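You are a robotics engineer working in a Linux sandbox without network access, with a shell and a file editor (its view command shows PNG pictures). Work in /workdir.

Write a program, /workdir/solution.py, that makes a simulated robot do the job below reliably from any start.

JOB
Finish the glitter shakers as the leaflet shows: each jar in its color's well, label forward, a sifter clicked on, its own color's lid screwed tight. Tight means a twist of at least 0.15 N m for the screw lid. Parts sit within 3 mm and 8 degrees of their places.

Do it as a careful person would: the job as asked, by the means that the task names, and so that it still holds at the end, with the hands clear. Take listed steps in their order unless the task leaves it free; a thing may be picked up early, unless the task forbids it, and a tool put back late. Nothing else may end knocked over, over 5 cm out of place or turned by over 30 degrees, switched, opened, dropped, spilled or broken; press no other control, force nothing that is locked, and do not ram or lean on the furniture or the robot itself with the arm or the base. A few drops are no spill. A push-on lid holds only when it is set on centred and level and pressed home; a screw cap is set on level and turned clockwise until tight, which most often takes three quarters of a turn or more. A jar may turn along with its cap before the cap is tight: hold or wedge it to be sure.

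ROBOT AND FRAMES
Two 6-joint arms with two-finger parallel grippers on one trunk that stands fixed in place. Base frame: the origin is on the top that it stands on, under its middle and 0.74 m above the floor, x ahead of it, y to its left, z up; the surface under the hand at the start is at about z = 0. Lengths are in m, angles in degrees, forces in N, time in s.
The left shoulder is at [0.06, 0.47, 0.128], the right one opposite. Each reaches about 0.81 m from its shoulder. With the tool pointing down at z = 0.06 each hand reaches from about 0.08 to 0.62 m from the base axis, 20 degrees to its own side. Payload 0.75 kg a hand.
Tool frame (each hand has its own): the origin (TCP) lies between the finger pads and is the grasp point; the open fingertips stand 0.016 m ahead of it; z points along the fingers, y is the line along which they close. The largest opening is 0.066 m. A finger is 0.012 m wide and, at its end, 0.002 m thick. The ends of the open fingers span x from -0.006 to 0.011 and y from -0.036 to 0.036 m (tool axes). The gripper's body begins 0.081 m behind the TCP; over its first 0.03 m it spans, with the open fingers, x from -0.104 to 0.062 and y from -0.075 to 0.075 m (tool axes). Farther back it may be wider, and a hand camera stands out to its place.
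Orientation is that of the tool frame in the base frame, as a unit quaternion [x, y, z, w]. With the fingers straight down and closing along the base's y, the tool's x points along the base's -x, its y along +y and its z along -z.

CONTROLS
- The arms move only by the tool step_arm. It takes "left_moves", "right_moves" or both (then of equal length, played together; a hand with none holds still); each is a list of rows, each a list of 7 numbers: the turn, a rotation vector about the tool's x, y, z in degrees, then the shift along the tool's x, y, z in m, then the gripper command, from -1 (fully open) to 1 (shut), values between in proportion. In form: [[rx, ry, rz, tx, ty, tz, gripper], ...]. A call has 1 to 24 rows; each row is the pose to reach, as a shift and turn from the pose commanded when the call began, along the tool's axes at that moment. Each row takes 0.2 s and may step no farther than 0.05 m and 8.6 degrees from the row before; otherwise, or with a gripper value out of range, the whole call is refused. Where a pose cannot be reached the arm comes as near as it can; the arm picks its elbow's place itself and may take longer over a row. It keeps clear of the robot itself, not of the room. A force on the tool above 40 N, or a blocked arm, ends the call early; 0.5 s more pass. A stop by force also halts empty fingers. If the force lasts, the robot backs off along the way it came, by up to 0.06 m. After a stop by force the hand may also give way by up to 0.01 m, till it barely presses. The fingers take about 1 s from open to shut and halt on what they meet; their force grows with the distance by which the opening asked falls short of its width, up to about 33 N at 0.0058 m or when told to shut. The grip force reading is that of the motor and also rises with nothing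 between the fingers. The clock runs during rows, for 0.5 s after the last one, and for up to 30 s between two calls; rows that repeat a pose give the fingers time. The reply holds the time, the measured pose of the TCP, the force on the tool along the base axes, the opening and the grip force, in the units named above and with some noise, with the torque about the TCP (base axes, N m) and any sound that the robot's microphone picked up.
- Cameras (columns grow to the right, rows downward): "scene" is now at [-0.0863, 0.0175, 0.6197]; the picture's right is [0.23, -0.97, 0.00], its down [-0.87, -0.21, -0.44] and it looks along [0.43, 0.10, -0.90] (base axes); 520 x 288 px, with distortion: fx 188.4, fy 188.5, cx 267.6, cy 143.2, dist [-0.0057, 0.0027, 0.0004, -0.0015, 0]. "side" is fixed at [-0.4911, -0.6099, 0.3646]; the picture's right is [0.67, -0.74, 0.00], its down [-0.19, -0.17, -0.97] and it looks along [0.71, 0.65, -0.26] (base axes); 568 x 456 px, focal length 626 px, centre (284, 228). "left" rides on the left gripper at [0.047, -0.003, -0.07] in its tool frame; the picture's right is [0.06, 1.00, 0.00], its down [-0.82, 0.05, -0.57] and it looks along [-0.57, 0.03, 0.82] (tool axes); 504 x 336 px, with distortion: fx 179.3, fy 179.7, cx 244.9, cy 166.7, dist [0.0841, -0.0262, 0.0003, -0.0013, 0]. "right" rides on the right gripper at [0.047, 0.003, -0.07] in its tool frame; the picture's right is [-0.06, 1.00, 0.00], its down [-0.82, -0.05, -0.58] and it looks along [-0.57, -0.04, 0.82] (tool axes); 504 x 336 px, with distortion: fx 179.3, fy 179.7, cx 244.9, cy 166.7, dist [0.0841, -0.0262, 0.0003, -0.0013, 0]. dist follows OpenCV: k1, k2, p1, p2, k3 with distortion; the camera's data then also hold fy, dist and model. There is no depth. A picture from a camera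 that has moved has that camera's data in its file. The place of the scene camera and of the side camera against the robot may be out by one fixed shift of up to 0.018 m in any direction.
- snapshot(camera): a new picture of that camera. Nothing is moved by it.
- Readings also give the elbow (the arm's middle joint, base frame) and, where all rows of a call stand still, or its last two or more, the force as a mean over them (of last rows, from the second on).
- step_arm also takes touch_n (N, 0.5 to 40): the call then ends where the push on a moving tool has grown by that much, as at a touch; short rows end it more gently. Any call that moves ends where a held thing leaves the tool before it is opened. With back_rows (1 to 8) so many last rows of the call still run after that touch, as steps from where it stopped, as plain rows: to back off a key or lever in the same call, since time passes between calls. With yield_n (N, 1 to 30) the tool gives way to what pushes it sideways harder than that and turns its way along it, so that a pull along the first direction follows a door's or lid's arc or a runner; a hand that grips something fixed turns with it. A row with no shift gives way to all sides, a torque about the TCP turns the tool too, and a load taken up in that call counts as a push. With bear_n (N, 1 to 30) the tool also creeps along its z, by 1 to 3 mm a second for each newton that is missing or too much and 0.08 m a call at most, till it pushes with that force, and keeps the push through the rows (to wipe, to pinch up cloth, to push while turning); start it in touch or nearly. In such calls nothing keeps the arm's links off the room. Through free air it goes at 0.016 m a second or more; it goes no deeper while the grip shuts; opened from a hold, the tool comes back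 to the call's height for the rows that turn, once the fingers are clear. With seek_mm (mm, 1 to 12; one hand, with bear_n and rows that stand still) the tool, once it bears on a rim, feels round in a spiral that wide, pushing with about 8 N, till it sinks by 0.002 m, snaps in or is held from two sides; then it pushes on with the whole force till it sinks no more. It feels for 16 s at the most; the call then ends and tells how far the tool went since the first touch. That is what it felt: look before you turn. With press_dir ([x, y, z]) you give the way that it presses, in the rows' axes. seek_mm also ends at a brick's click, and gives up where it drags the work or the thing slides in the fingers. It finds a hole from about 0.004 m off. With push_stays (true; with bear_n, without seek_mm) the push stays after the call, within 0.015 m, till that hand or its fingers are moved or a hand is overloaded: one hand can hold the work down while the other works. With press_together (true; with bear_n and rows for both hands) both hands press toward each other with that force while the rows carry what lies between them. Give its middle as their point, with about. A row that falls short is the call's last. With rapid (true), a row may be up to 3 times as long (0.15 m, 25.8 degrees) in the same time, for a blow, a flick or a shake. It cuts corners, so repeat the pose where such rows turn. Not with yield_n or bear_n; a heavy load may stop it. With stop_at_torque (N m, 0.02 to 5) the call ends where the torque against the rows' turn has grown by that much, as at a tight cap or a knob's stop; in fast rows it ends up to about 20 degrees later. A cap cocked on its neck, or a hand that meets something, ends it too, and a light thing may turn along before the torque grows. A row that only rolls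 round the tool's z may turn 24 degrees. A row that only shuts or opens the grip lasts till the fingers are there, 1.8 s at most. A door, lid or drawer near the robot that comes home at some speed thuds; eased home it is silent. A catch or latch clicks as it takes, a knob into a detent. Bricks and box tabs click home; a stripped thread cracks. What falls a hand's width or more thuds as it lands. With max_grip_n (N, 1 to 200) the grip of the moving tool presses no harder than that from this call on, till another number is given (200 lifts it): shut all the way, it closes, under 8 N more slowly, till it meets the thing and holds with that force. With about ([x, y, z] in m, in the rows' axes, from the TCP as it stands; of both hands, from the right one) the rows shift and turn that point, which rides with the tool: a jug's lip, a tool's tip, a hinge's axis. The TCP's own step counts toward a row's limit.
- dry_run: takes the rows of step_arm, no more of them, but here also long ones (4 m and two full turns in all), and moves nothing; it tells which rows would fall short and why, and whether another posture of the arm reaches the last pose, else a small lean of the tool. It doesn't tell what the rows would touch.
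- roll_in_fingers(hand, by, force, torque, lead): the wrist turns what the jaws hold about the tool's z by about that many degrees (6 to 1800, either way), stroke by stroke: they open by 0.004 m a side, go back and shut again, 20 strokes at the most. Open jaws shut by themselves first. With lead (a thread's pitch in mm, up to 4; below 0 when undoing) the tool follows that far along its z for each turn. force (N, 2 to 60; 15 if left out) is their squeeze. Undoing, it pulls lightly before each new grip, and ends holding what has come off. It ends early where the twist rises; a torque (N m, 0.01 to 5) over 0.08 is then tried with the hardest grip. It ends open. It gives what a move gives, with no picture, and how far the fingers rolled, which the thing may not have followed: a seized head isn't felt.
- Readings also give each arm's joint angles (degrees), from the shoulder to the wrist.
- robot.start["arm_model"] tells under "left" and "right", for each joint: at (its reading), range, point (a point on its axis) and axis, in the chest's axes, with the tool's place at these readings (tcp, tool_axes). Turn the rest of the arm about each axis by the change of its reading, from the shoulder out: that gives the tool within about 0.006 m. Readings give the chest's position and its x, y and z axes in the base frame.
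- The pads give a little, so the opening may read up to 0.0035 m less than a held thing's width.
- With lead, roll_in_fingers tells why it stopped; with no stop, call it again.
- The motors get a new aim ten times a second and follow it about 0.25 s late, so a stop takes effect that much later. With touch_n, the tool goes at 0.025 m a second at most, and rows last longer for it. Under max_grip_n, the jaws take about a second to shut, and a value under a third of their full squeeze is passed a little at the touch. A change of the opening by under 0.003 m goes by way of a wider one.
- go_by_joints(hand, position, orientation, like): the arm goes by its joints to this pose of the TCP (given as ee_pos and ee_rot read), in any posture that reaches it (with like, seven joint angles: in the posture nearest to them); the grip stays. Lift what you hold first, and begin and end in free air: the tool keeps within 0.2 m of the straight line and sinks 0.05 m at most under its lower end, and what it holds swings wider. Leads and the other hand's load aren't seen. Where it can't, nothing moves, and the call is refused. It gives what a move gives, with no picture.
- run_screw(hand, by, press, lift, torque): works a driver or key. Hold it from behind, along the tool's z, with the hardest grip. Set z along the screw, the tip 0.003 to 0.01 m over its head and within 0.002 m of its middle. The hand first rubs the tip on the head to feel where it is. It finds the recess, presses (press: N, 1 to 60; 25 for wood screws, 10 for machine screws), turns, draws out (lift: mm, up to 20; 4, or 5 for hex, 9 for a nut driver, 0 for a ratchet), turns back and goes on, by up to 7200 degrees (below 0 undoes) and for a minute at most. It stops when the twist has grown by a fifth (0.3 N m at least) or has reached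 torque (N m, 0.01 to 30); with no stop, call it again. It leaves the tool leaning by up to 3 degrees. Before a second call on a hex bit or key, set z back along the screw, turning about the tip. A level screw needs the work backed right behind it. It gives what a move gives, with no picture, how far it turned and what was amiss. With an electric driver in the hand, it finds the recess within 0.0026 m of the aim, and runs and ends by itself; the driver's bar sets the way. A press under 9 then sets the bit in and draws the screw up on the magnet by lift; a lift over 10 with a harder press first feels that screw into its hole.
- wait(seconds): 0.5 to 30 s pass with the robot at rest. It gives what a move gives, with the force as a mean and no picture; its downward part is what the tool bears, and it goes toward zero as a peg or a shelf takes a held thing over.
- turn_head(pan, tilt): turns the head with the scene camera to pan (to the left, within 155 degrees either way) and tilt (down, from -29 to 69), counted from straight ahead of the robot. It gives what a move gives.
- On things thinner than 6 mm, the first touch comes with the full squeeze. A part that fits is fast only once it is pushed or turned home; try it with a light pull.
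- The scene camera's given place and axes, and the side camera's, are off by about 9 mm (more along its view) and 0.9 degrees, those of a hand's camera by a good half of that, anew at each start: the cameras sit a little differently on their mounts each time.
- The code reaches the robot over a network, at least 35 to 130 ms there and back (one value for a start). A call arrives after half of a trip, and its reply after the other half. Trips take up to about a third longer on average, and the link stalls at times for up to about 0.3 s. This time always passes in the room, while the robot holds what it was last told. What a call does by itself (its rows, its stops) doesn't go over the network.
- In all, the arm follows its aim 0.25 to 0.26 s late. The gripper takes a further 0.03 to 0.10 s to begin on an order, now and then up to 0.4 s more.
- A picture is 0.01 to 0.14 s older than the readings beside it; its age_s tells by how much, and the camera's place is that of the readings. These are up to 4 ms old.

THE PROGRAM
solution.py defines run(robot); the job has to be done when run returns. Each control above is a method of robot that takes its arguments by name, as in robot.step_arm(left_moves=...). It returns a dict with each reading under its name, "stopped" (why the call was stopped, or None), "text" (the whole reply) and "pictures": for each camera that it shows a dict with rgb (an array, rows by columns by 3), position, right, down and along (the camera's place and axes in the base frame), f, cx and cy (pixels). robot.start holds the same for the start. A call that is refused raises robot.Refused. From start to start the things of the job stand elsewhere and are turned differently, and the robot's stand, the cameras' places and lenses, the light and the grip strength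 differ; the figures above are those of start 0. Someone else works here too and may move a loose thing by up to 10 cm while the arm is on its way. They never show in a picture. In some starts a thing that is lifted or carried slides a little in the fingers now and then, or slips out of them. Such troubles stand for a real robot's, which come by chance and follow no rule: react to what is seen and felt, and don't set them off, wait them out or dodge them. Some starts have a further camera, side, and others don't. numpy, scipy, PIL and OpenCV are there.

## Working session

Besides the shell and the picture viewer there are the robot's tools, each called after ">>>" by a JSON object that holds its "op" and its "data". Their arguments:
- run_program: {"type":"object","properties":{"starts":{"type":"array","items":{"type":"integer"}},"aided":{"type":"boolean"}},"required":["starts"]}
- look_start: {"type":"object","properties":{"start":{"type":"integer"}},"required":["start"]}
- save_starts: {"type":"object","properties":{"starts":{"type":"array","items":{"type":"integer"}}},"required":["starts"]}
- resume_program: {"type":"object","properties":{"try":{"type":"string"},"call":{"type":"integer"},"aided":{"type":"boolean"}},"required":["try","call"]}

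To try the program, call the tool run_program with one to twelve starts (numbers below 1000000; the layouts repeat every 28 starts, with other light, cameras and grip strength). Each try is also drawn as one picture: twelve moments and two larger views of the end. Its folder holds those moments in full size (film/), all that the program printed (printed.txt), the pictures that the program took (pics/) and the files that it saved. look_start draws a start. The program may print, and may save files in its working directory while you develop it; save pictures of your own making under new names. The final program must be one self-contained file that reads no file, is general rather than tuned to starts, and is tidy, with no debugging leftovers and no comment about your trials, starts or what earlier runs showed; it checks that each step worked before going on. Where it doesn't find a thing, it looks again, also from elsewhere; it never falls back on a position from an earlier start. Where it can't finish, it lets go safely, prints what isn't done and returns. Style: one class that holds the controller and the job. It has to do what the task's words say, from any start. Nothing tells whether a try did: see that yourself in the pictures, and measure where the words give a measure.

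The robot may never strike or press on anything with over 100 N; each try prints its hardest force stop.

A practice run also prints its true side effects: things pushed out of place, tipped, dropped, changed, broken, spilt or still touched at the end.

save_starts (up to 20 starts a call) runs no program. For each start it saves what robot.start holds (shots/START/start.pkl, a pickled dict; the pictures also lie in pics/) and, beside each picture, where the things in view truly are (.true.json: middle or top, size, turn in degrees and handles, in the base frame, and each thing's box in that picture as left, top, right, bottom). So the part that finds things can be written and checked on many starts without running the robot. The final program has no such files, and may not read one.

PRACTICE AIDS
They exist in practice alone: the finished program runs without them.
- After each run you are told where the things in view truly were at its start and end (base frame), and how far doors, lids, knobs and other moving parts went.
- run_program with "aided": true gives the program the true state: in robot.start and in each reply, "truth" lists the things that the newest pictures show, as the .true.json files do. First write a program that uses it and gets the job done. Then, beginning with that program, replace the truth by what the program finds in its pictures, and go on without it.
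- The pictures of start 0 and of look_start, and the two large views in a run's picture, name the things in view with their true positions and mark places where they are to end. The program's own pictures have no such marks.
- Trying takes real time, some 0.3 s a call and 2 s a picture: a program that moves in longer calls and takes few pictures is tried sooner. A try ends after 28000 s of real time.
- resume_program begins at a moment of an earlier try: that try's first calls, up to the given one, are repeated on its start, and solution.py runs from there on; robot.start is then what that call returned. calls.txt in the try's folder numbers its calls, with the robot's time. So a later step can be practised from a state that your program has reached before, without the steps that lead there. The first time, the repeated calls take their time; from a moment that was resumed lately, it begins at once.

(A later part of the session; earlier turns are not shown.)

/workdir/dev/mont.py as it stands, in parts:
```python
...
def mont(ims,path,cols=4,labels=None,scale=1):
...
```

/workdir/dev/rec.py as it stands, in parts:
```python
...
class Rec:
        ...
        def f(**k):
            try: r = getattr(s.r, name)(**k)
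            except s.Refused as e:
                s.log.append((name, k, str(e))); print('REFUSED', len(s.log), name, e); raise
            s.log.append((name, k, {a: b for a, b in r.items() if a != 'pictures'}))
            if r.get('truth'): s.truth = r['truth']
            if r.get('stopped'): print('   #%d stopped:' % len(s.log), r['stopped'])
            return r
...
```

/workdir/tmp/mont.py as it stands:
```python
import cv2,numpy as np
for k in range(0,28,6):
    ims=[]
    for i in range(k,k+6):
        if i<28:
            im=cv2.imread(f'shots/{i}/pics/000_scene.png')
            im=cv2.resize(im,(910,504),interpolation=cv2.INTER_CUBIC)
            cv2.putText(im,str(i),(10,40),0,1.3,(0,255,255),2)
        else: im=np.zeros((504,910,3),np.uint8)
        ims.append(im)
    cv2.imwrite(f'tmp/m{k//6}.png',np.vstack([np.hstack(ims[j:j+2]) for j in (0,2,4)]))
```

```bash
cd /workdir && cat parts/p2_vision.py
```

```text
# ---------------------------------------------------------------------------------------------
# Pictures and outlines. An outline is an array of points, each with the direction of its edge.


def make_view(name, picture):
    """A picture with its camera's data and a map of the directions of its edges."""
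    rgb = np.asarray(picture["rgb"], np.float32)
    axes = Rotation.from_matrix(np.array([picture["right"], picture["down"], picture["along"]]).T).as_matrix()
    place = np.array(picture["position"], float)
    view = Record(name=name, rgb=rgb, smooth=cv2.GaussianBlur(rgb, (0, 0), 0.6), given=(place, axes),
                  place=place, axes=axes, focal=np.array([picture["f"], picture.get("fy", picture["f"])]),
                  centre=np.array([picture["cx"], picture["cy"]]) - 0.25,
                  dist=np.array(picture.get("dist", np.zeros(5)), float), clear=np.ones(rgb.shape[:2], bool))
    view.grain = edge_directions(view.smooth)
    return view


def edge_directions(image, faint=0.12):
    """Per pixel, the doubled angle of the colour gradient as a vector: about 1 long on a clear edge."""
    level = np.log(image + 20)
    across, down = cv2.Sobel(level, cv2.CV_32F, 1, 0), cv2.Sobel(level, cv2.CV_32F, 0, 1)
    xx, xy, yy = (across * across).sum(2), (across * down).sum(2), (down * down).sum(2)
    return np.dstack([xx - yy, 2 * xy]) / (xx + yy + faint)[..., None]


def doubled(normals):
    x, y = normals[..., 0], normals[..., 1]
    return np.stack([x * x - y * y, 2 * x * y], -1)


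def project(view, points):
    """Pixels of points in the base frame; those behind the camera or far aside land off the picture."""
    local = (points - view.place) @ view.axes
    depth = np.maximum(local[..., 2], 1e-4)
    x, y = local[..., 0] / depth, local[..., 1] / depth
    k1, k2, p1, p2, k3 = view.dist
    r2 = np.minimum(x * x + y * y, 3.0)
    gain = 1 + r2 * (k1 + r2 * (k2 + r2 * k3))
    bent = np.stack([x * gain + 2 * p1 * x * y + p2 * (r2 + 2 * x * x),
                     y * gain + 2 * p2 * x * y + p1 * (r2 + 2 * y * y)], -1)
    return np.where(local[..., 2:] > 0.005, np.clip(bent * view.focal + view.centre, -3000, 3000), -3000)


def sample(image, pixels):
    """The image's values at pixels (any array of column, row), between pixel centres as well."""
    flat = pixels.reshape(-1, 2).astype(np.float32)
    padded = np.zeros((len(flat) // 1024 * 1024 + 1024, 2), np.float32)
    padded[:len(flat)] = flat
    out = cv2.remap(image, padded.reshape(-1, 1024, 2), None, cv2.INTER_LINEAR, borderMode=cv2.BORDER_REPLICATE)
    channels = 1 if image.ndim == 2 else image.shape[2]
    return out.reshape(-1, channels)[:len(flat)].reshape(pixels.shape[:-1] + image.shape[2:])


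def in_picture(view, pixels):
    rows, columns = view.clear.shape
    u, v = np.round(pixels[..., 0]).astype(int), np.round(pixels[..., 1]).astype(int)
    inside = (u > 2) & (u < columns - 3) & (v > 2) & (v < rows - 3)
    return inside & view.clear[np.clip(v, 0, rows - 1), np.clip(u, 0, columns - 1)]


def hidden(eye, points, solids):
    """Which points have one of the solids between them and the eye."""
    out = np.zeros(points.shape[:-1], bool)
    for body in solids:
        axes = body[3:12].reshape(3, 3)
        start, ray = (points - body[:3]) @ axes, (eye - points) @ axes + 1e-9
        half = body[12:15] + [body[15], body[15], 0]
        near, far = (-half - start) / ray, (half - start) / ray
        enter = np.maximum(np.minimum(near, far).max(-1), 0)
        leave = np.minimum(np.maximum(near, far).min(-1), 1)
        through = leave > enter + 1e-3
        if not body[12]:
            closest = -(start[..., :2] * ray[..., :2]).sum(-1) / (ray[..., :2] ** 2).sum(-1)
            through &= norm(start[..., :2] + np.clip(closest, enter, leave)[..., None] * ray[..., :2]) < body[15]
        out |= through
    return out


def line(start, end, step, margin=0.08):
    start, end = np.array(start, float), np.array(end, float)
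    share = np.linspace(margin, 1 - margin, max(3, int(norm(end - start) / step)))[:, None]
    return np.c_[start + (end - start) * share, np.tile((end - start) / norm(end - start), (len(share), 1))]


def loop(corners, step):
    return np.vstack([line(a, b, step) for a, b in zip(corners, np.roll(corners, -1, 0))])


def rectangle(half_x, half_y, z, step, x=0.0):
    return loop([[x - half_x, -half_y, z], [x + half_x, -half_y, z], [x + half_x, half_y, z], [x - half_x, half_y, z]],
                step)


def ring(radius, z, count=36):
    angles = np.arange(count) * 2 * np.pi / count
    return np.c_[heading(angles) * radius + UP * z, heading(angles + np.pi / 2)]


def well_offset(index):
    return np.array([WELL_PITCH * (index - 1.5), 0, 0])


def jar_body(eye):
    """The silhouette of a jar's rounded square body, seen from eye (in the jar's frame)."""
    fillet = 0.003
    core, top = JAR_HALF - fillet, JAR_SHOULDER - fillet
    edges = []
    for side in range(4):
        out, along = heading(side * np.pi / 2), heading((side + 1) * np.pi / 2)
        corner = (out + along) * core
        if (eye @ out > JAR_HALF) != (eye @ along > JAR_HALF):
            edges.append((line(corner + UP * 0.012, corner + UP * top, 0.005), out + along))
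        if eye @ out <= JAR_HALF:
            edges.append((line((out - along) * core + UP * top, corner + UP * top, 0.004), out + UP))
    for edge, outward in edges:
        normal = np.cross(edge[:, 3:], eye - edge[:, :3])
        sign = np.sign(normal @ outward)[:, None]
        edge[:, :3] += fillet * sign * normal / norm(normal)[:, None]
        edge[:, 3:] *= sign
    body = np.vstack([edge for edge, _ in edges])
    return body[~hidden(eye, body[:, :3], [cylinder(UP * JAR_SHOULDER, NECK_RADIUS + 0.001, 0.017)])]


def outline(thing, eye):
    """The edges by which a thing is known, in its own frame, seen from eye in that frame."""
    if thing.kind == "caddy":
        wells = [rectangle(WELL_HALF, WELL_HALF, CADDY[2], 0.006, well_offset(k)[0]) * [1, 1, 1, -1, -1, -1]
                 for k in range(4)]
        return np.vstack([rectangle(*CADDY, 0.007)] + wells)
    if thing.kind == "tray":
        return rectangle(*thing.half, TRAY_RIM - 0.002, 0.012)
    if thing.kind == "leaflet":
        x, y, z = LEAFLET
        return loop([[-x, -y, 0], [x, -y, 0], [x, y, z], [-x, y, z]], 0.012)
    if thing.kind == "jar":
        mouth = ring(0.0165 if thing.colour == "white" else RADIUS["jar"], HEIGHT["jar"])
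        return np.vstack([mouth, jar_body(eye)])
    return ring(RADIUS[thing.kind], HEIGHT[thing.kind])


def finger_corners(gap, side, length):
    """A finger's silhouette in the tool frame: up its near edge, its two tip corners, up its inner edge."""
    near, inner = np.array([0.0091, 0, 0.0161]), np.array([-0.0009, -0.0002, 0.0156])
    corners = np.array([near + length * np.array([0.169, 0.54, -1]), near,
                        inner, inner + length * np.array([-0.365, 0.102, -1])])
    return (corners + [0, gap / 2, 0]) * [1, side, 1]


def finger_outline(gap):
    corners = [finger_corners(gap, side, 0.02)[::side] for side in (-1, 1)]
    return np.vstack([line(a, b, 0.0018, 0.15) for finger in corners for a, b in zip(finger, finger[1:])])


def mask_fingers(view, tool, gap, margin):
    covered = np.zeros(view.clear.shape, np.uint8)
    rows, columns = covered.shape
    for side in (-1, 1):
        shape = project(view, finger_corners(gap, side, 0.05) @ tool[1].T + tool[0])
        inner = shape[3] + 3 * (shape[3] - shape[2])
        border = columns / 2 + side * columns
        shape = np.vstack([[border, shape[0, 1]], shape, inner, [border, 2 * rows]])
        cv2.fillPoly(covered, [np.round(shape).astype(np.int32)], 1)
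    view.clear = cv2.dilate(covered, np.ones((2 * margin + 1,) * 2, np.uint8)) == 0


def drawn(view, edges, place, axes):
    """Where an outline at that pose lies in the picture: its points, pixels and their normals."""
    points = apply(axes[..., None, :, :], edges[:, :3]) + place[..., None, :]
    pixels = project(view, points)
    along = project(view, points + 1e-4 * apply(axes[..., None, :, :], edges[:, 3:])) - pixels
    return points, pixels, along[..., ::-1] * [-1, 1] / (norm(along)[..., None] + 1e-12)


def agreement(view, edges, places, axes, blur):
    """How well the picture's edges follow an outline at each of many poses, from about 0 to 1."""
    grain = cv2.GaussianBlur(view.grain, (0, 0), blur) if blur else view.grain
    _, pixels, normals = drawn(view, edges, places, axes)
    return ((sample(grain, pixels) * doubled(normals)).sum(-1) * in_picture(view, pixels)).mean(-1)


def nearest_edges(view, pixels, normals, reach):
    """Along each normal, the offset of the clearest colour step within reach, and its strength."""
    steps = np.arange(-reach - 1, reach + 1.01, 0.5)
    across = pixels[:, None] + steps[:, None] * normals[:, None]
    along = normals[:, None, ::-1] * [-1, 1]
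    profile = sum(sample(view.smooth, across + k * along) for k in (-1, 0, 1)) / 3
    slope = norm(profile[:, 2:] - profile[:, :-2])
    before, here, after = slope[:, :-2], slope[:, 1:-1], slope[:, 2:]
    merit = np.where((here >= after) & (here > before), np.sqrt(here) * np.exp(-0.5 * (steps[2:-2] / reach) ** 2), 0)
    best = (np.arange(len(pixels)), merit.argmax(1))
    shift = (before - after)[best] / np.minimum((before - 2 * here + after)[best], -1e-6)
    return steps[2:-2][best[1]] + 0.25 * np.clip(shift, -1, 1), np.where(merit[best] > 0, here[best], 0)


def fit_outline(view, edges, place, axes, doubt, reaches=(3, 2, 1.5, 1.5)):
    """Move an outline onto the picture's edges, by about doubt (shift and turn) at most.

    Gives the pose, the share of the outline that found an edge, and what the picture alone says
    about the pose as weights and pull: a further change d costs d.weights.d - 2 pull.d.
    """
    stiffness = np.diag(1 / np.r_[doubt, 0.2] ** 2)
    moved = np.zeros(7)
    for reach in reaches:
        _, pixels, normals = drawn(view, edges, place, axes)
        offsets, strength = nearest_edges(view, pixels, normals, reach)
        targets = pixels + offsets[:, None] * normals
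        trust = in_picture(view, pixels) * strength**2 / (strength**2 + 5**2)
        for _ in range(3):
            points = edges[:, :3] @ axes.T + place
            pixels = project(view, points)
            misses = ((targets - pixels) * normals).sum(1) - moved[6]
            slopes = ((project(view, points + 1e-5 * np.eye(3)[:, None]) - pixels) * normals).sum(2).T / 1e-5
            slopes = np.c_[slopes, np.cross(points - place, slopes), np.ones(len(points))]
            weighted = slopes.T * trust / (1 + (misses / (0.4 * reach)) ** 2) ** 2 / 0.4**2
            weights, pull = weighted @ slopes, weighted @ misses
            step = np.linalg.solve(weights + stiffness, pull - stiffness @ moved)
            place, axes, moved = place + step[:3], rotation(step[3:6]) @ axes, moved + step
    pull = pull - weights @ step
    bloom = weights[:6, 6] / (weights[6, 6] + stiffness[6, 6])
    return Record(place=place, axes=axes, share=np.mean((np.abs(misses) < 0.8) & (trust > 0.35)),
                  weights=weights[:6, :6] - np.outer(bloom, weights[6, :6]),
                  pull=pull[:6] - bloom * (pull[6] - stiffness[6, 6] * moved[6]))


def best_shift(view, edges, place, axes, reach):
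    """The place, up to reach pixels aside in the picture, where an outline fits best."""
    points, pixels, normals = drawn(view, edges, place, axes)
    steps = np.arange(-reach, reach + 0.1)
    shifts = np.stack(np.meshgrid(steps, steps), -1).reshape(-1, 2)
    moved = pixels + shifts[:, None]
    merit = ((sample(view.grain, moved) * doubled(normals)).sum(-1) * in_picture(view, moved)).mean(-1)
    shift = shifts[np.argmax(merit - 0.08 * (norm(shifts) / reach) ** 2)]
    middle = points.mean(0)
    slopes = (project(view, middle + 1e-4 * np.eye(3)[:2]) - project(view, middle)).T / 1e-4
    return place + np.r_[np.linalg.lstsq(slopes, shift, rcond=None)[0], 0]
```

```bash
cd /workdir && cat parts/p4_core.py
```

```text
# ---------------------------------------------------------------------------------------------


class Trouble(Exception):
    """A step didn't work out."""


class ShakerJob:
    """The controller of the two arms and the job that they do."""

    def __init__(self, robot):
        self.robot = robot
        self.state = robot.start
        self.sounds = ""
        self.errors = np.zeros(40)
        self.marks, self.sightings, self.things, self.clutter = [], [], [], []
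        self.caddy = None
        self.arms = {}
        for hand in HANDS:
            place, axes = self.read_pose(hand)
            camera = make_view(hand, robot.start["pictures"][hand])
            self.arms[hand] = Record(
                mount=(axes.T @ (camera.place - place), axes.T @ camera.axes), aim=None, way=np.zeros(6),
                trim=np.zeros((2, 6)), grip=-1.0, load=None, hold=None, fingers_known=False)

    # -- What the robot reads, and what that means in truth ------------------------------------

    def call(self, control, **arguments):
        reply = getattr(self.robot, control)(**arguments)
        if "left_ee_pos" in reply:
            self.state = reply
        return reply

    def read_pose(self, hand):
        return np.array(self.state[hand + "_ee_pos"]), Rotation.from_quat(self.state[hand + "_ee_rot"]).as_matrix()

    def read_joints(self, hand):
        place, axes = self.read_pose(hand)
        return inverse(place - SHOULDER[hand], axes)

    def gap(self, hand):
        return self.state[hand + "_finger_gap"]

    def true_arm(self, hand, joints):
        """As forward, but in the base frame and with the arm's errors allowed for."""
        errors = self.errors[ERRORS_OF[hand]]
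        place, axes, points, lines = forward(joints + joint_errors(joints, errors))
        base = SHOULDER[hand] + errors[8:11]
        return place + base, axes, points + base, lines

    def pose(self, hand):
        return self.true_arm(hand, self.read_joints(hand))[:2]

    def joints_for(self, hand, place, axes):
        """What the joints read when the tool truly has that pose."""
        errors = self.errors[ERRORS_OF[hand]]
        joints = inverse(place - SHOULDER[hand] - errors[8:11], axes)
        return joints - joint_errors(joints, errors)

    def camera_on(self, hand, place, axes):
        errors, mount = self.errors[ERRORS_OF[hand]], self.arms[hand].mount
        return place + apply(axes, mount[0] + errors[11:14]), axes @ rotation(errors[14:17]) @ mount[1]

    def camera_of(self, name, reading):
        """A camera's true pose, and how it shifts and turns with each of its errors."""
        if name == "scene":
            errors = self.errors[ERRORS_OF[name]]
            place, axes = reading
            return place + axes @ errors[:3], axes @ rotation(errors[3:]), np.kron(np.eye(2), axes)
        tool_place, tool, points, lines = self.true_arm(name, reading)
        place, axes = self.camera_on(name, tool_place, tool)
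        joints = np.vstack([np.cross(lines, place - points).T, lines.T])
        return place, axes, np.c_[joints, joints[:, 1:3] * levers(reading), np.eye(6)[:, :3], np.kron(np.eye(2), tool)]

    # -- Sightings and calibration -------------------------------------------------------------

    def picture(self, name):
        view = make_view(name, self.call("snapshot", camera=name)["pictures"][name])
        view.reading = view.given
        if name in HANDS:
            mount = self.arms[name].mount
            tool = view.axes @ mount[1].T
            view.reading = inverse(view.place - tool @ mount[0] - SHOULDER[name], tool)
            view.gap = self.gap(name)
        self.aim_view(view)
        return view

    def aim_view(self, view):
        """Give a view its camera's pose as it is now known."""
        view.place, view.axes, _ = self.camera_of(view.name, view.reading)
        if view.name in HANDS:
            view.tool = self.true_arm(view.name, view.reading)[:2]
            mask_fingers(view, view.tool, view.gap, 3 if self.arms[view.name].fingers_known else 14)

    def add_thing(self, kind, place, yaw=0.0, colour=None, **more):
        thing = Record(kind=kind, colour=colour, seat=None, **more)
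        self.things.append(thing)
        self.set_place(thing, place, yaw)
        return thing

    def set_place(self, thing, place, yaw, doubt=0.02, height_doubt=0.003):
        """A thing stands somewhere anew: earlier sightings of it go on serving the calibration only."""
        thing.place, thing.yaw = np.array(place, float), yaw
        if thing.kind in ("caddy", "tray", "leaflet"):
            height_doubt = 0.0002
        thing.mark = len(self.marks)
        self.marks.append(Record(guess=np.r_[place, yaw], value=np.r_[place, yaw],
                                 doubt=np.array([doubt, doubt, height_doubt, 0.3])))

    def obstacles(self, but=()):
        held = [arm.load for arm in self.arms.values()]
        return [body for thing in self.things if not any(thing is other for other in (*but, *held))
                for body in solids_of(thing)] + self.clutter

    def visible_outline(self, view, thing):
        """The part of a thing's outline that this view should show, and what share of it that is."""
        axes = turn(2, thing.yaw)
        edges = outline(thing, (view.place - thing.place) @ axes)
        points, pixels, _ = drawn(view, edges, thing.place, axes)
        seen = in_picture(view, pixels)
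        if seen.any():
            screens = self.obstacles([thing] + [tray for tray in self.things if tray.kind == "tray"])
            for hand, arm in self.arms.items():
                screens += self.load_solids(hand) + (self.arm_solids(hand) if hand != view.name else [])
            seen &= ~hidden(view.place, points + UP * 0.0005, screens + robot_solids())
        return edges[seen], seen.mean()

    def load_solids(self, hand):
        arm = self.arms[hand]
        if arm.load is None:
            return []
        place, axes = self.pose(hand)
        radius = 0.029 if arm.load.kind == "jar" else RADIUS[arm.load.kind] + 0.001
        return [cylinder(place + axes @ arm.hold[0], radius, HEIGHT[arm.load.kind])]

    def arm_solids(self, hand):
        place, axes, points, _ = self.true_arm(hand, self.read_joints(hand))
        return [rod(points[1], points[2], 0.045), rod(points[2], points[4], 0.04),
                solid(place + axes @ [-0.02, 0, -0.16], axes, [0.085, 0.075, 0.08]),
                solid(place + axes @ [0, 0, -0.032], axes, [0.022, 0.068, 0.05])]

    def sight(self, view, thing, reach=4, least=0.5):
        """Fit a thing where it is expected in a view; keep the sighting if the fit is good."""
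        edges, share = self.visible_outline(view, thing)
        if share < (0.15 if thing.kind == "caddy" else least) or len(edges) < 14:
            return None
        axes = turn(2, thing.yaw)
        place = best_shift(view, edges, thing.place, axes, reach)
        tilt = 1.5 * DEG if thing.kind == "caddy" else 0.2 * DEG
        fit = fit_outline(view, edges, place, axes, [0.005, 0.005, 0.003, tilt, tilt, 5 * DEG])
        fit.good = fit.share > 0.6
        if fit.good:
            self.keep_sighting(view, thing.mark, fit)
        return fit

    def keep_sighting(self, view, mark, fit):
        """Store a fit in its camera's frame, as rows of a least squares problem."""
        values, vectors = np.linalg.eigh(fit.weights + 1e-6 * np.eye(6))
        root = np.sqrt(np.maximum(values, 1e-6))
        rows, aims = (vectors * root).T, vectors.T @ fit.pull / root
        slack = np.r_[[0.0003 + 0.001 * norm(fit.place - view.place)] * 3, [0.15 * DEG] * 3]
        soften = np.linalg.inv(np.linalg.cholesky(np.eye(6) + (rows * slack**2) @ rows.T))
        self.sightings.append(Record(
            name=view.name, reading=view.reading, mark=mark, place=(fit.place - view.place) @ view.axes,
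            axes=view.axes.T @ fit.axes, rows=soften @ rows @ np.kron(np.eye(2), view.axes), aims=soften @ aims))

    def adjust(self, rounds=2):
        """Find the robot's errors and the things' places that agree best with all sightings."""
        doubt = np.concatenate([ARM_DOUBT, ARM_DOUBT, SCENE_DOUBT] + [mark.doubt for mark in self.marks])
        for _ in range(rounds):
            off = np.concatenate([self.errors] + [mark.value - mark.guess for mark in self.marks])
            matrix, pull = np.diag(1 / doubt**2), -off / doubt**2
            cameras = {}
            for seen in self.sightings:
                if id(seen.reading) not in cameras:
                    cameras[id(seen.reading)] = self.camera_of(seen.name, seen.reading)
                columns, slopes, miss = self.sighting_terms(seen, *cameras[id(seen.reading)])
                weight = 1 / (1 + miss @ miss / 25)
                matrix[np.ix_(columns, columns)] += weight * slopes.T @ slopes
                pull[columns] -= weight * slopes.T @ miss
            step = np.linalg.solve(matrix, pull)
            self.errors += step[:40]
            for mark, change in zip(self.marks, step[40:].reshape(-1, 4)):
                mark.value += change
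        for thing in self.things:
            value = self.marks[thing.mark].value
            thing.place, thing.yaw = value[:3].copy(), value[3]

    def sighting_terms(self, seen, eye, camera, effects):
        """The unknowns that a sighting bears on, its slopes against them and its present misfit."""
        columns = np.arange(40)[ERRORS_OF[seen.name]]
        if seen.mark is None:
            place, axes = self.true_arm(seen.name, seen.reading)[:2]
            columns, effects, own = columns[11:], effects[:, 11:], np.zeros((6, 0))
        else:
            value = self.marks[seen.mark].value
            place, axes = value[:3], turn(2, value[3])
            columns, own = np.r_[columns, 40 + 4 * seen.mark + np.arange(4)], np.eye(6)[:, [0, 1, 2, 5]]
        slopes = np.c_[-np.vstack([effects[:3] + np.cross(effects[3:].T, place - eye).T, effects[3:]]), own]
        twist = cv2.Rodrigues(camera.T @ axes @ seen.axes.T)[0][:, 0]
        miss = seen.rows @ np.r_[(place - eye) @ camera - seen.place, twist] - seen.aims
        return columns, seen.rows @ np.kron(np.eye(2), camera.T) @ slopes, miss

    def sight_fingers(self, hand, views):
        """Tie a hand's camera to its fingertips: they stay dark while the background changes."""
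        view = Record(**vars(views[-1]))
        view.smooth = np.max([other.smooth for other in views], axis=0)
        view.smooth = np.minimum(view.smooth, np.percentile(view.smooth[:100], 10))
        view.clear = np.ones_like(view.clear)
        edges = finger_outline(view.gap)
        fit = fit_outline(view, edges, *view.tool, [0.005] * 3 + [0.7 * DEG] * 3, (16, 12, 8, 5, 3, 2, 1.5, 1.5))
        if fit.share > 0.8:
            self.keep_sighting(view, None, fit)
            self.arms[hand].fingers_known = True
        return fit

    # -- Driving the arms ----------------------------------------------------------------------

    def lag(self, hand, joints, way):
        """How far a joint's aim has to lead it when it last moved that way: sag and friction."""
        shoulder, elbow = levers(joints)
        sag = np.array([0, -0.3 - 0.85 * shoulder, -0.48 * elbow, 0, 0, 0])
        friction = np.array([0.12, 0.22 + 0.45 * shoulder, 0.38, 0.15, 0.2, 0.28])
        trim = self.arms[hand].trim
        return (sag + friction * way) * DEG + np.where(way > 0, trim[1], trim[0])

    def rows_for(self, hand, aims, grip):
        """Rows of step_arm that take the arm's aim through these joint angles."""
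        start, frame = forward(self.arms[hand].aim)[:2]
        places, axes = forward(aims)[:2]
        rows = np.c_[rotation_vector(frame.T @ axes) / DEG, (places - start) @ frame, np.full(len(aims), grip)]
        return rows.tolist()

    def renew_aim(self, hand):
        """Make the arm's aim known again, after a call that has left it somewhere of its own."""
        arm = self.arms[hand]
        joints = self.read_joints(hand)
        arm.way = np.zeros(6)
        arm.aim = joints + self.lag(hand, joints, arm.way)
        place, axes = forward(arm.aim)[:2]
        self.call("go_by_joints", hand=hand, position=(place + SHOULDER[hand]).tolist(),
                  orientation=Rotation.from_matrix(axes).as_quat().tolist(), like=self.state[hand + "_joint angles"])

    def drive(self, hand, places, axes, free=True, **options):
        """Take the tool through these poses, one a row. In free air, learn the joints' lag from it."""
        arm = self.arms[hand]
        if arm.aim is None:
            self.renew_aim(hand)
        joints = start = self.read_joints(hand)
        aims, aim = [], arm.aim
        for wanted in self.joints_for(hand, places, axes):
            moves = np.abs(wanted - joints) > np.array([0.04, 0.04, 0.05, 0.1, 0.1, 0.3]) * DEG
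            arm.way = np.where(moves, np.sign(wanted - joints), arm.way)
            joints = np.where(moves, wanted, joints)
            goal = np.where(moves, wanted + self.lag(hand, wanted, arm.way), aim)
            (here, frame), (there, turned) = forward(aim)[:2], forward(goal)[:2]
            parts = int(max(norm(there - here) / 0.048, norm(rotation_vector(frame.T @ turned)) / (8.2 * DEG))) + 1
            aims += [aim + (goal - aim) * (k + 1) / parts for k in range(parts)]
            aim = goal
        aims.append(aim)
        for batch in np.array_split(aims, -(-len(aims) // 21)):
            reply = self.call("step_arm", **{hand + "_moves": self.rows_for(hand, batch, arm.grip)}, **options)
            arm.aim = batch[-1]
            if reply["stopped"]:
                arm.aim = None
                return reply
        miss = joints - self.read_joints(hand)
        if free and np.abs(miss).max() < 1.5 * DEG:
            for row, way in enumerate((-1, 1)):
                arm.trim[row] += 0.6 * miss * (arm.way == way) * (joints != start)
            arm.trim = np.clip(arm.trim, -0.6 * DEG, 0.6 * DEG)
        return reply

    def glide(self, hand, place, axes, step=0.035, **options):
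        """Drive straight to a pose nearby."""
        return self.drive(hand, *route(self.pose(hand), (place, axes), SHOULDER[hand], step), **options)

    def miss(self, hand, place, axes, point=np.zeros(3)):
        """How far a point that rides with the tool is from where that pose would have it."""
        here, frame = self.pose(hand)
        return place + axes @ point - here - frame @ point

    def settle(self, hand, place, axes, within=0.0007, point=np.zeros(3), tries=5):
        """Nudge the tool until a point on it is that close to its goal; the height counts for less."""
        for _ in range(tries):
            if norm(self.miss(hand, place, axes, point) * [1, 1, 0.5]) < within:
                break
            self.drive(hand, place[None], axes[None])

    def set_gap(self, hand, gap, rows=1):
        arm = self.arms[hand]
        arm.grip = float(np.clip(1 - 2 * gap / OPEN, -1, 1))
        return self.call("step_arm", **{hand + "_moves": [[0.0] * 6 + [arm.grip]] * rows})
```

```bash
cd /workdir && cat dev/exp2.py dev/rec.py dev/build.py dev/mont.py
```

```text
def from_truth(J, T):
    for t in T:
        k = {'shaker caddy': 'caddy', 'glitter jar': 'jar', 'sifter': 'sifter', 'screw lid': 'lid', 'shaker leaflet': 'leaflet', 'lid tray': 'tray', 'jar tray': 'tray'}.get(t['name'])
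        if not k: continue
        n = sum(x.kind == k for x in J.things)
        th = J.add_thing(k, [*t['centre'][:2], t['foot_top_z'][0]], t['yaw'] * DEG, COLOURS[n] if k in ('jar', 'lid') else None)
        J.marks[th.mark].doubt[:2] = 0.0005
        if k == 'tray': th.half = np.array(t['size'][:2]) / 2
        if k == 'caddy': J.caddy = th
def coarse_turn(J, view):
    edges, _ = J.visible_outline(view, J.caddy)
    a = np.arange(-6, 6.1, 1) * DEG
    G = np.stack(np.meshgrid(a, a, a), -1).reshape(-1, 3); R = rotation(G)
    places = view.place + apply(R, J.caddy.place - view.place); axes = R @ turn(2, J.caddy.yaw)
    k = agreement(view, edges[::2], places, axes, 1.5).argmax()
    fit = fit_outline(view, edges, places[k], axes[k], [.01] * 3 + [3 * DEG] * 3, (5, 4, 3, 2, 1.5, 1.5))
    print('coarse', G[k] / DEG, fit.share)
    J.keep_sighting(view, J.caddy.mark, fit)
def park(J, h):
    a = SIDE[h] * 70 * DEG
    J.glide(h, SHOULDER[h] * [1, 1, 0] + heading(a) * 0.3 + UP * 0.25, downward(a))
def lookall(J, h, verbose=False):
    v = J.picture(h); out = []
    for t in J.things:
        if t.kind in ('tray', 'leaflet') or any(t is a.load for a in J.arms.values()): continue
        f = J.sight(v, t)
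        if f is not None: out.append('%s%s %.2f %s' % (t.kind[0], (t.colour or '')[:2], f.share, (f.place - t.place) * 1000))
    J.adjust(); J.aim_view(v)
    if verbose: print('  look', len(J.robot.log), out)
    return v
def calib(J, h):
    az = bearing(J.caddy.place - SHOULDER[h]); views = []
    for rel, back in ((0, 0.1), (-70, 0.06), (70, 0.06), (0, 0.2)):
        c = J.caddy.place - heading(az) * back
        yaw = az + rel * DEG
        J.glide(h, c + UP * 0.2, downward(yaw))
        v = J.picture(h); views.append(v)
        if len(views) == 1: coarse_turn(J, v); J.adjust(4); J.aim_view(v)
        for t in J.things:
            if t.kind not in ('tray', 'leaflet'): J.sight(v, t, 6)
        J.adjust(3)
    for v in views: J.aim_view(v)
    f = J.sight_fingers(h, views); J.adjust(3)
    e = J.errors[ERRORS_OF[h]]
    print('calib', h, 'fingers', f.share, e[:8] / DEG, e[8:14] * 1000, e[14:] / DEG)
def truth_near(J, name, p):
    T = [t for t in J.robot.truth if t['name'] == name]
    return min(T, key=lambda t: norm(np.array(t['centre']) - p))
def main(J):
    for h in HANDS: park(J, h)
    J.call('turn_head', pan=0, tilt=62); J.picture('scene')
    from_truth(J, J.robot.truth)
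    rng = np.random.default_rng(0)
    for h in HANDS:
        calib(J, h)
        for t in J.things:
            if t.kind != ('jar' if h == 'left' else 'lid') or not 0.2 < norm((t.place - SHOULDER[h])[:2]) < 0.5 or t.place[0] > 0.41 or t.place[0] < 0.12: continue
            az = bearing(t.place - SHOULDER[h])
            for rel in (-90, 0, 90):
                yaw = az + rel * DEG
                p = t.place * [1, 1, 0] + UP * 0.135 - heading(yaw) * (0.03 if t.kind == 'jar' else 0)
                J.glide(h, p, downward(yaw)); lookall(J, h, True)
                for k in range(3):
                    q = p + np.r_[rng.uniform(-.012, .012, 2), rng.uniform(0, .02)]
                    J.glide(h, q, downward(yaw)); m = [J.miss(h, q, downward(yaw)) * 1000]
                    for i in range(2):
                        J.drive(h, q[None], downward(yaw)[None]); m.append(J.miss(h, q, downward(yaw)) * 1000)
                    print('settle', *m)
        e = J.errors[ERRORS_OF[h]]
        print('final', h, e[:8] / DEG, e[8:14] * 1000, e[14:] / DEG, J.arms[h].trim / DEG)
        park(J, h)
def run(robot):
    r = Rec(robot); J = ShakerJob(r)
    try: main(J)
    except Exception: traceback.print_exc(file=__import__('sys').stdout)
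    r.save(errors=J.errors)


import pickle, traceback, time
np.set_printoptions(precision=2, suppress=True, linewidth=200)
class Rec:
    def __init__(s, robot):
        s.r = robot; s.start = robot.start; s.Refused = robot.Refused; s.log = []; s.truth = robot.start.get('truth')
    def __getattr__(s, name):
        def f(**k):
            try: r = getattr(s.r, name)(**k)
            except s.Refused as e:
                s.log.append((name, k, str(e))); print('REFUSED', len(s.log), name, e); raise
            s.log.append((name, k, {a: b for a, b in r.items() if a != 'pictures'}))
            if r.get('truth'): s.truth = r['truth']
            if r.get('stopped'): print('   #%d stopped:' % len(s.log), r['stopped'])
            return r
        return f
    def save(s, **more):
        st = {a: b for a, b in s.start.items() if a != 'pictures'}
        pickle.dump(dict(start=st, log=s.log, **more), open('log.pkl', 'wb'))
import sys,glob
src=''.join(open(f).read() for f in sorted(glob.glob('/workdir/parts/p*.py')))
open('/workdir/dev/lib.py','w').write(src)
if len(sys.argv)>1:
    i=src.find('\ndef run(robot)')
    if i>0: src=src[:i]
    src+=open('/workdir/dev/rec.py').read()+''.join(open(f).read() for f in sys.argv[1:])
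open('/workdir/solution.py','w').write(src)
compile(src,'solution.py','exec')
import cv2,numpy as np
def mont(ims,path,cols=4,labels=None,scale=1):
    ims=[cv2.resize(i,None,fx=scale,fy=scale,interpolation=cv2.INTER_CUBIC) if scale!=1 else i.copy() for i in ims]
    h=max(i.shape[0] for i in ims); w=max(i.shape[1] for i in ims)
    rows=(len(ims)+cols-1)//cols; out=np.zeros((rows*h,cols*w,3),np.uint8)
    for k,i in enumerate(ims):
        if i.ndim==2: i=np.dstack([i]*3)
        i=np.ascontiguousarray(i)
        if labels is not None: cv2.putText(i,str(labels[k]),(4,16),0,0.5,(255,255,0),1)
        out[k//cols*h:k//cols*h+i.shape[0],k%cols*w:k%cols*w+i.shape[1]]=i
    cv2.imwrite(path,out[:,:,::-1])
```

```bash
cd /workdir && ls runs; ls runs/005_start3 runs/005_start3/pics | head -80; cut -c1-420 runs/005_start3/printed.txt | head -70
```

```text
003_start0
004_start0
004_start24
004_start5
005_start16
005_start22
005_start3
005_start6
runs/005_start3:
calls.txt
film
film.png
log.pkl
pics
printed.txt
solution.py

runs/005_start3/pics:
000_left.json
000_left.png
000_right.json
000_right.png
000_scene.json
000_scene.png
000_side.json
000_side.png
010_scene.json
010_scene.png
014_left.json
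014_left.png
016_left.json
016_left.png
019_left.json
019_left.png
021_left.json
021_left.png
024_left.json
024_left.png
037_left.json
037_left.png
050_left.json
050_left.png
064_left.json
064_left.png
078_left.json
078_left.png
091_left.json
091_left.png
104_left.json
104_left.png
116_left.json
116_left.png
129_left.json
129_left.png
144_right.json
144_right.png
146_right.json
146_right.png
150_right.json
150_right.png
152_right.json
152_right.png
155_right.json
155_right.png
167_right.json
167_right.png
179_right.json
179_right.png
192_right.json
192_right.png
204_right.json
204_right.png
216_right.json
216_right.png
coarse [-1.  4.  4.] 0.9666666666666667
calib left fingers 1.0 [-0.93  0.28 -0.17  3.01 -0.13  0.65  0.07 -0.05] [-1.21 -2.67  2.02 -2.36 -5.09 -2.62] [-0.7  -0.09  0.25]
  look 19 ['c 0.97 [-0.98 -4.83 -3.19]', 'jwh 0.65 [ 1.48 -2.47 -5.72]', 'jgr 0.87 [-1.33  2.73 -0.63]', 'lpi 0.72 [-0.72 -0.06 -1.64]', 's 0.94 [-0.93 -0.6  -1.06]', 'lwh 0.92 [-1.23  0.65 -1.35]', 'lgr 0.81 [-1.21  0.23 -0.75]', 'lpu 0.94 [-2.74  5.88 -0.92]']
settle [ 0.93 -0.36 -0.47] [-0.28 -0.54 -0.36] [-1.07  0.38 -0.3 ]
settle [ 0.01 -0.72  0.03] [-0.29 -0.11 -0.66] [-1.36 -0.4  -0.69]
settle [-1.23  0.06 -0.47] [-1.74  0.38 -0.47] [-1.74  0.38 -0.37]
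  look 30 ['jpi 1.00 [-1.71  2.83  1.08]', 'jwh 0.64 [-2.21  1.24  0.29]', 'jpu 0.80 [-0.05  2.38  0.79]']
settle [0.26 0.6  0.37] [-0.37  0.29 -0.64] [ 0.18 -0.31 -0.22]
settle [ 0.79 -0.92  0.14] [-0.33  0.1   0.07] [0.04 0.9  0.17]
settle [-0.25  1.19  0.2 ] [1.21 0.17 0.39] [-1.05  0.81 -0.32]
  look 41 ['jwh 0.62 [0.39 3.26 0.95]', 'jpu 0.84 [0.48 0.63 0.65]']
settle [-0.58 -0.52  0.93] [ 0.02  0.07 -0.27] [-0.66 -0.03 -0.15]
settle [ 0.73 -1.37  0.58] [-0.19 -0.95 -1.03] [0.87 0.54 0.48]
settle [ 0.1   0.66 -0.04] [ 0.    0.25 -0.25] [-0.07 -0.45 -0.34]
  look 53 ['jgr 0.89 [-0.34 -1.41 -1.87]', 's 1.00 [-0.49 -4.42 -0.95]', 'lwh 0.95 [ 0.9  -4.63  0.13]', 'lgr 0.94 [-1.44 -5.82 -0.35]']
settle [1.25 1.04 0.08] [ 0.08  0.12 -0.72] [-0.21 -0.29 -0.81]
settle [ 0.41 -1.55  0.67] [-1.08 -0.1   0.49] [ 0.15  1.05 -0.25]
settle [ 0.42 -1.18 -0.32] [ 0.14 -0.22 -0.26] [ 0.06 -0.12  0.05]
  look 64 ['c 0.99 [-0.14 -0.4   0.56]', 'jgr 0.66 [ 1.63 -0.35  0.96]', 's 0.90 [-0.86 -0.84 -0.19]', 's 1.00 [-0.45 -0.19 -0.39]', 's 0.94 [ 0.87  0.36 -0.39]', 'lpu 0.92 [ 0.79 -0.93 -0.42]']
settle [ 0.85  0.84 -0.7 ] [ 0.18  0.64 -0.5 ] [-0.74 -1.26  0.43]
settle [-0.68  0.07  0.07] [-0.48 -0.04  0.27] [-0.29 -0.03  0.06]
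settle [-0.44 -0.71 -0.99] [ 0.49 -0.04  0.16] [-0.31 -0.22 -0.26]
  look 75 ['c 1.00 [ 3.52 -1.47 -0.82]', 'jwh 0.75 [ 4.39  7.69 -0.5 ]', 'jgr 0.74 [ 2.6   0.68 -0.55]', 'jpu 0.97 [-0.44 -0.57  0.85]']
settle [0.11 1.2  0.13] [-0.48  0.89  0.03] [0.19 0.05 0.04]
settle [-0.09  1.14  1.46] [ 1.07 -0.08  0.55] [ 0.35 -0.36 -1.88]
settle [-0.03 -0.47  0.63] [-0.22  0.13 -1.84] [ 0.28 -0.39  0.26]
  look 86 ['c 1.00 [ 0.24 -6.76 -3.31]', 'jpu 0.88 [0.09 0.31 0.24]', 'lpi 0.86 [-2.52  2.12 -0.24]', 's 0.97 [ 0.13  0.07 -0.91]', 'lwh 0.92 [-0.79  0.36 -1.42]', 'lgr 0.80 [-0.6   0.15 -0.9 ]', 'lpu 0.94 [ 0.65  0.29 -1.43]']
settle [ 0.88 -1.26 -0.77] [ 0.06 -0.14 -0.57] [-0.14 -0.13 -0.57]
settle [-0.07  1.65  1.06] [-0.69  1.29 -0.16] [0.12 0.77 0.03]
settle [ 0.78 -1.16  0.84] [0.66 0.13 1.14] [ 0.28 -0.37  0.45]
  look 97 ['jpi 1.00 [-1.73  0.77  0.88]', 'jwh 0.78 [-0.45  0.3  -2.14]', 'jpu 0.74 [-0.    0.76 -0.94]']
settle [ 0.91 -0.29  1.82] [0.28 0.21 0.42] [-0.5  -0.3  -0.85]
settle [ 0.6   0.13 -1.4 ] [ 1.22 -1.17 -1.12] [-0.97 -0.83  0.22]
settle [ 1.63 -0.48  0.62] [ 0.04 -0.14  0.25] [-0.87 -0.01 -0.35]
  look 108 ['jpu 0.85 [ 0.24 -0.98  0.91]']
settle [ 0.33 -0.1  -0.03] [ 0.29 -0.01 -0.56] [-0.41  0.09 -0.45]
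settle [-1.19  0.52 -0.23] [-0.17  0.51 -0.32] [ 0.3  -0.01  0.34]
settle [ 1.37 -0.21  0.47] [-0.04  0.22  0.28] [-0.95  0.23 -1.02]
final left [-0.96  0.38  0.09  2.89 -0.42  0.56  0.01 -0.01] [-0.44 -2.77  4.22 -2.11 -4.86 -2.7 ] [-0.65 -0.08  0.28] [[-0.09  0.13 -0.14  0.06  0.11  0.15]
 [-0.02  0.27 -0.13  0.09 -0.03 -0.01]]
coarse [3. 1. 0.] 0.9305555555555556
calib right fingers 1.0 [-0.79 -0.05 -0.09  1.9   1.67 -0.66  0.07 -0.05] [ 3.68 -2.29  1.63  0.08 -7.09 -0.77] [ 0.48  0.44 -0.24]
  look 130 ['c 0.98 [-0.23  0.42  0.78]', 's 0.96 [ 0.35 -0.77  0.56]', 'lpi 1.00 [ 0.61 -0.15 -1.24]', 'lwh 1.00 [-0.18 -0.07 -0.4 ]', 's 1.00 [ 0.53 -0.66 -0.24]', 's 1.00 [ 3.36 -3.06 -1.72]', 'lpu 1.00 [ 2.18  0.24 -0.5 ]']
settle [-1.1  -0.33  1.04] [-0.62 -1.01  0.48] [-1.38  1.17  0.67]
settle [-0.66  0.52  1.74] [-0.07  0.43  0.86] [ 0.03 -0.56 -2.03]
settle [-1.45  1.23 -0.08] [ 1.82 -0.06  0.12] [ 1.71 -0.35  0.64]
  look 141 ['c 0.95 [0.11 0.24 0.52]', 'jgr 0.84 [0.4  1.5  0.88]', 'lpi 1.00 [ 0.55  0.78 -0.59]', 's 0.95 [-0.08  0.85 -0.27]']
settle [-0.44  2.48  0.69] [-0.87  0.19  0.39] [-0.2  -0.88  0.44]
settle [ 0.53  0.63 -1.91] [ 0.31 -0.48  0.69] [-0.49 -0.68  1.35]
settle [ 0.47 -0.35 -1.88] [-0.22  0.46 -0.47] [-0.23  0.36 -0.16]
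  look 152 ['c 0.86 [ 0.31  1.45 -0.26]', 'lpi 0.97 [-0.76  1.07 -1.63]', 's 0.95 [-0.7   1.19 -0.63]', 'lwh 0.96 [0.43 0.97 1.56]']
settle [-0.44  0.07  1.86] [-0.44  0.16  0.76] [-0.41  0.55 -0.3 ]
settle [0.05 0.57 0.23] [ 0.34 -0.64 -0.4 ] [ 0.14 -0.23  1.73]
settle [-0.64 -0.74 -2.05] [-0.11  1.26 -0.9 ] [-0.11  1.15  1.27]
  look 164 ['c 0.91 [-0.52 -0.48  0.8 ]', 's 1.00 [ 0.96 -0.43  0.14]', 'lpi 1.00 [0.47 0.48 0.4 ]', 's 0.97 [0.09 0.7  0.21]', 'lwh 1.00 [-0.    0.04 -0.55]', 's 1.00 [ 0.87 -0.27 -0.02]', 'lgr 1.00 [-0.66  0.3  -3.87]', 's 1.00 [ 4.19 -1.85 -1.57]']
settle [0.05 0.46 0.71] [0.05 0.36 0.31] [-0.25  0.15 -0.08]
settle [-0.61 -0.82 -1.04] [-0.11 -0.02  0.04] [-0.01  0.08  0.24]
settle [-2.95  1.19  0.12] [ 0.4   0.63 -1.23] [ 0.91  0.71 -0.87]
  look 175 ['c 0.99 [ 0.26  1.01 -0.11]', 'jgr 0.95 [-0.78 -3.8  -0.41]', 'lpi 1.00 [ 0.64  1.32 -0.64]', 's 1.00 [ 0.08  1.52 -0.91]', 'lwh 1.00 [-0.1   0.04  0.53]', 'lgr 0.97 [-0.54  0.9   0.14]']
settle [0.17 0.22 1.11] [ 0.08  0.12 -0.3 ] [-0.04  0.14 -0.44]
settle [1.71 1.2  1.62] [ 0.13  0.06 -0.49] [-0.18 -0.04 -0.67]
settle [ 0.04 -0.81  0.88] [0.48 0.47 0.72] [ 0.39 -0.09  0.58]
  look 186 ['lpi 1.00 [ 0.    0.74 -0.87]', 's 1.00 [-0.13  0.58 -0.37]', 'lwh 1.00 [-0.51 -0.03 -0.93]', 'lgr 0.97 [-1.03  0.13 -0.72]']
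settle [-1.39 -0.54 -0.27] [ 0.81 -0.05 -0.5 ] [-0.08 -0.16 -0.59]
settle [0.63 0.97 0.61] [-0.27  0.16  0.51] [-0.27 -0.34 -0.49]
settle [-0.46 -0.37 -0.11] [-0.56 -0.67 -0.21] [0.16 1.33 0.17]
final right [-0.6   0.01  0.23  2.    1.48 -0.56 -0.02 -0.14] [ 5.99 -3.21  2.45  0.35 -6.39 -0.82] [ 0.58  0.41 -0.18] [[ 0.07 -0.02 -0.47  0.13  0.32  0.29]
 [-0.05  0.38 -0.12  0.07  0.36 -0.13]]
```

View /workdir/start0/pics/000_scene.png

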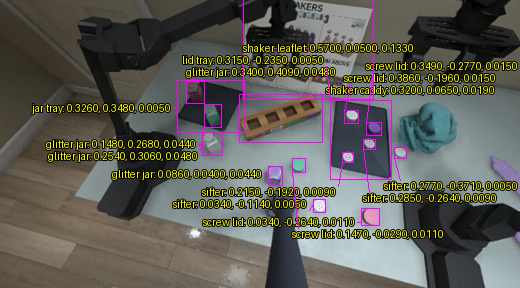

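```bash
cd /workdir && python3 -c "
import sys; sys.path.insert(0,'dev')
from mont import *
from PIL import Image
import glob
fs=['runs/005_start3/pics/%s_left.png'%n for n in ('024','037','050','064','078','091')]
mont([np.array(Image.open(f).convert('RGB')) for f in fs],'tmp/a.png',3,labels=[f[-12:] for f in fs])
fs=sorted(glob.glob('runs/005_start*/pics/010_scene.png'))+sorted(glob.glob('runs/005_start*/pics/0[01][1-9]_scene.png'))
print(fs)
mont([np.array(Image.open(f).convert('RGB')) for f in fs],'tmp/b.png',2,labels=[f[5:] for f in fs],scale=1.5)
"
```

```text
['runs/005_start16/pics/010_scene.png', 'runs/005_start22/pics/010_scene.png', 'runs/005_start3/pics/010_scene.png', 'runs/005_start6/pics/009_scene.png']
```

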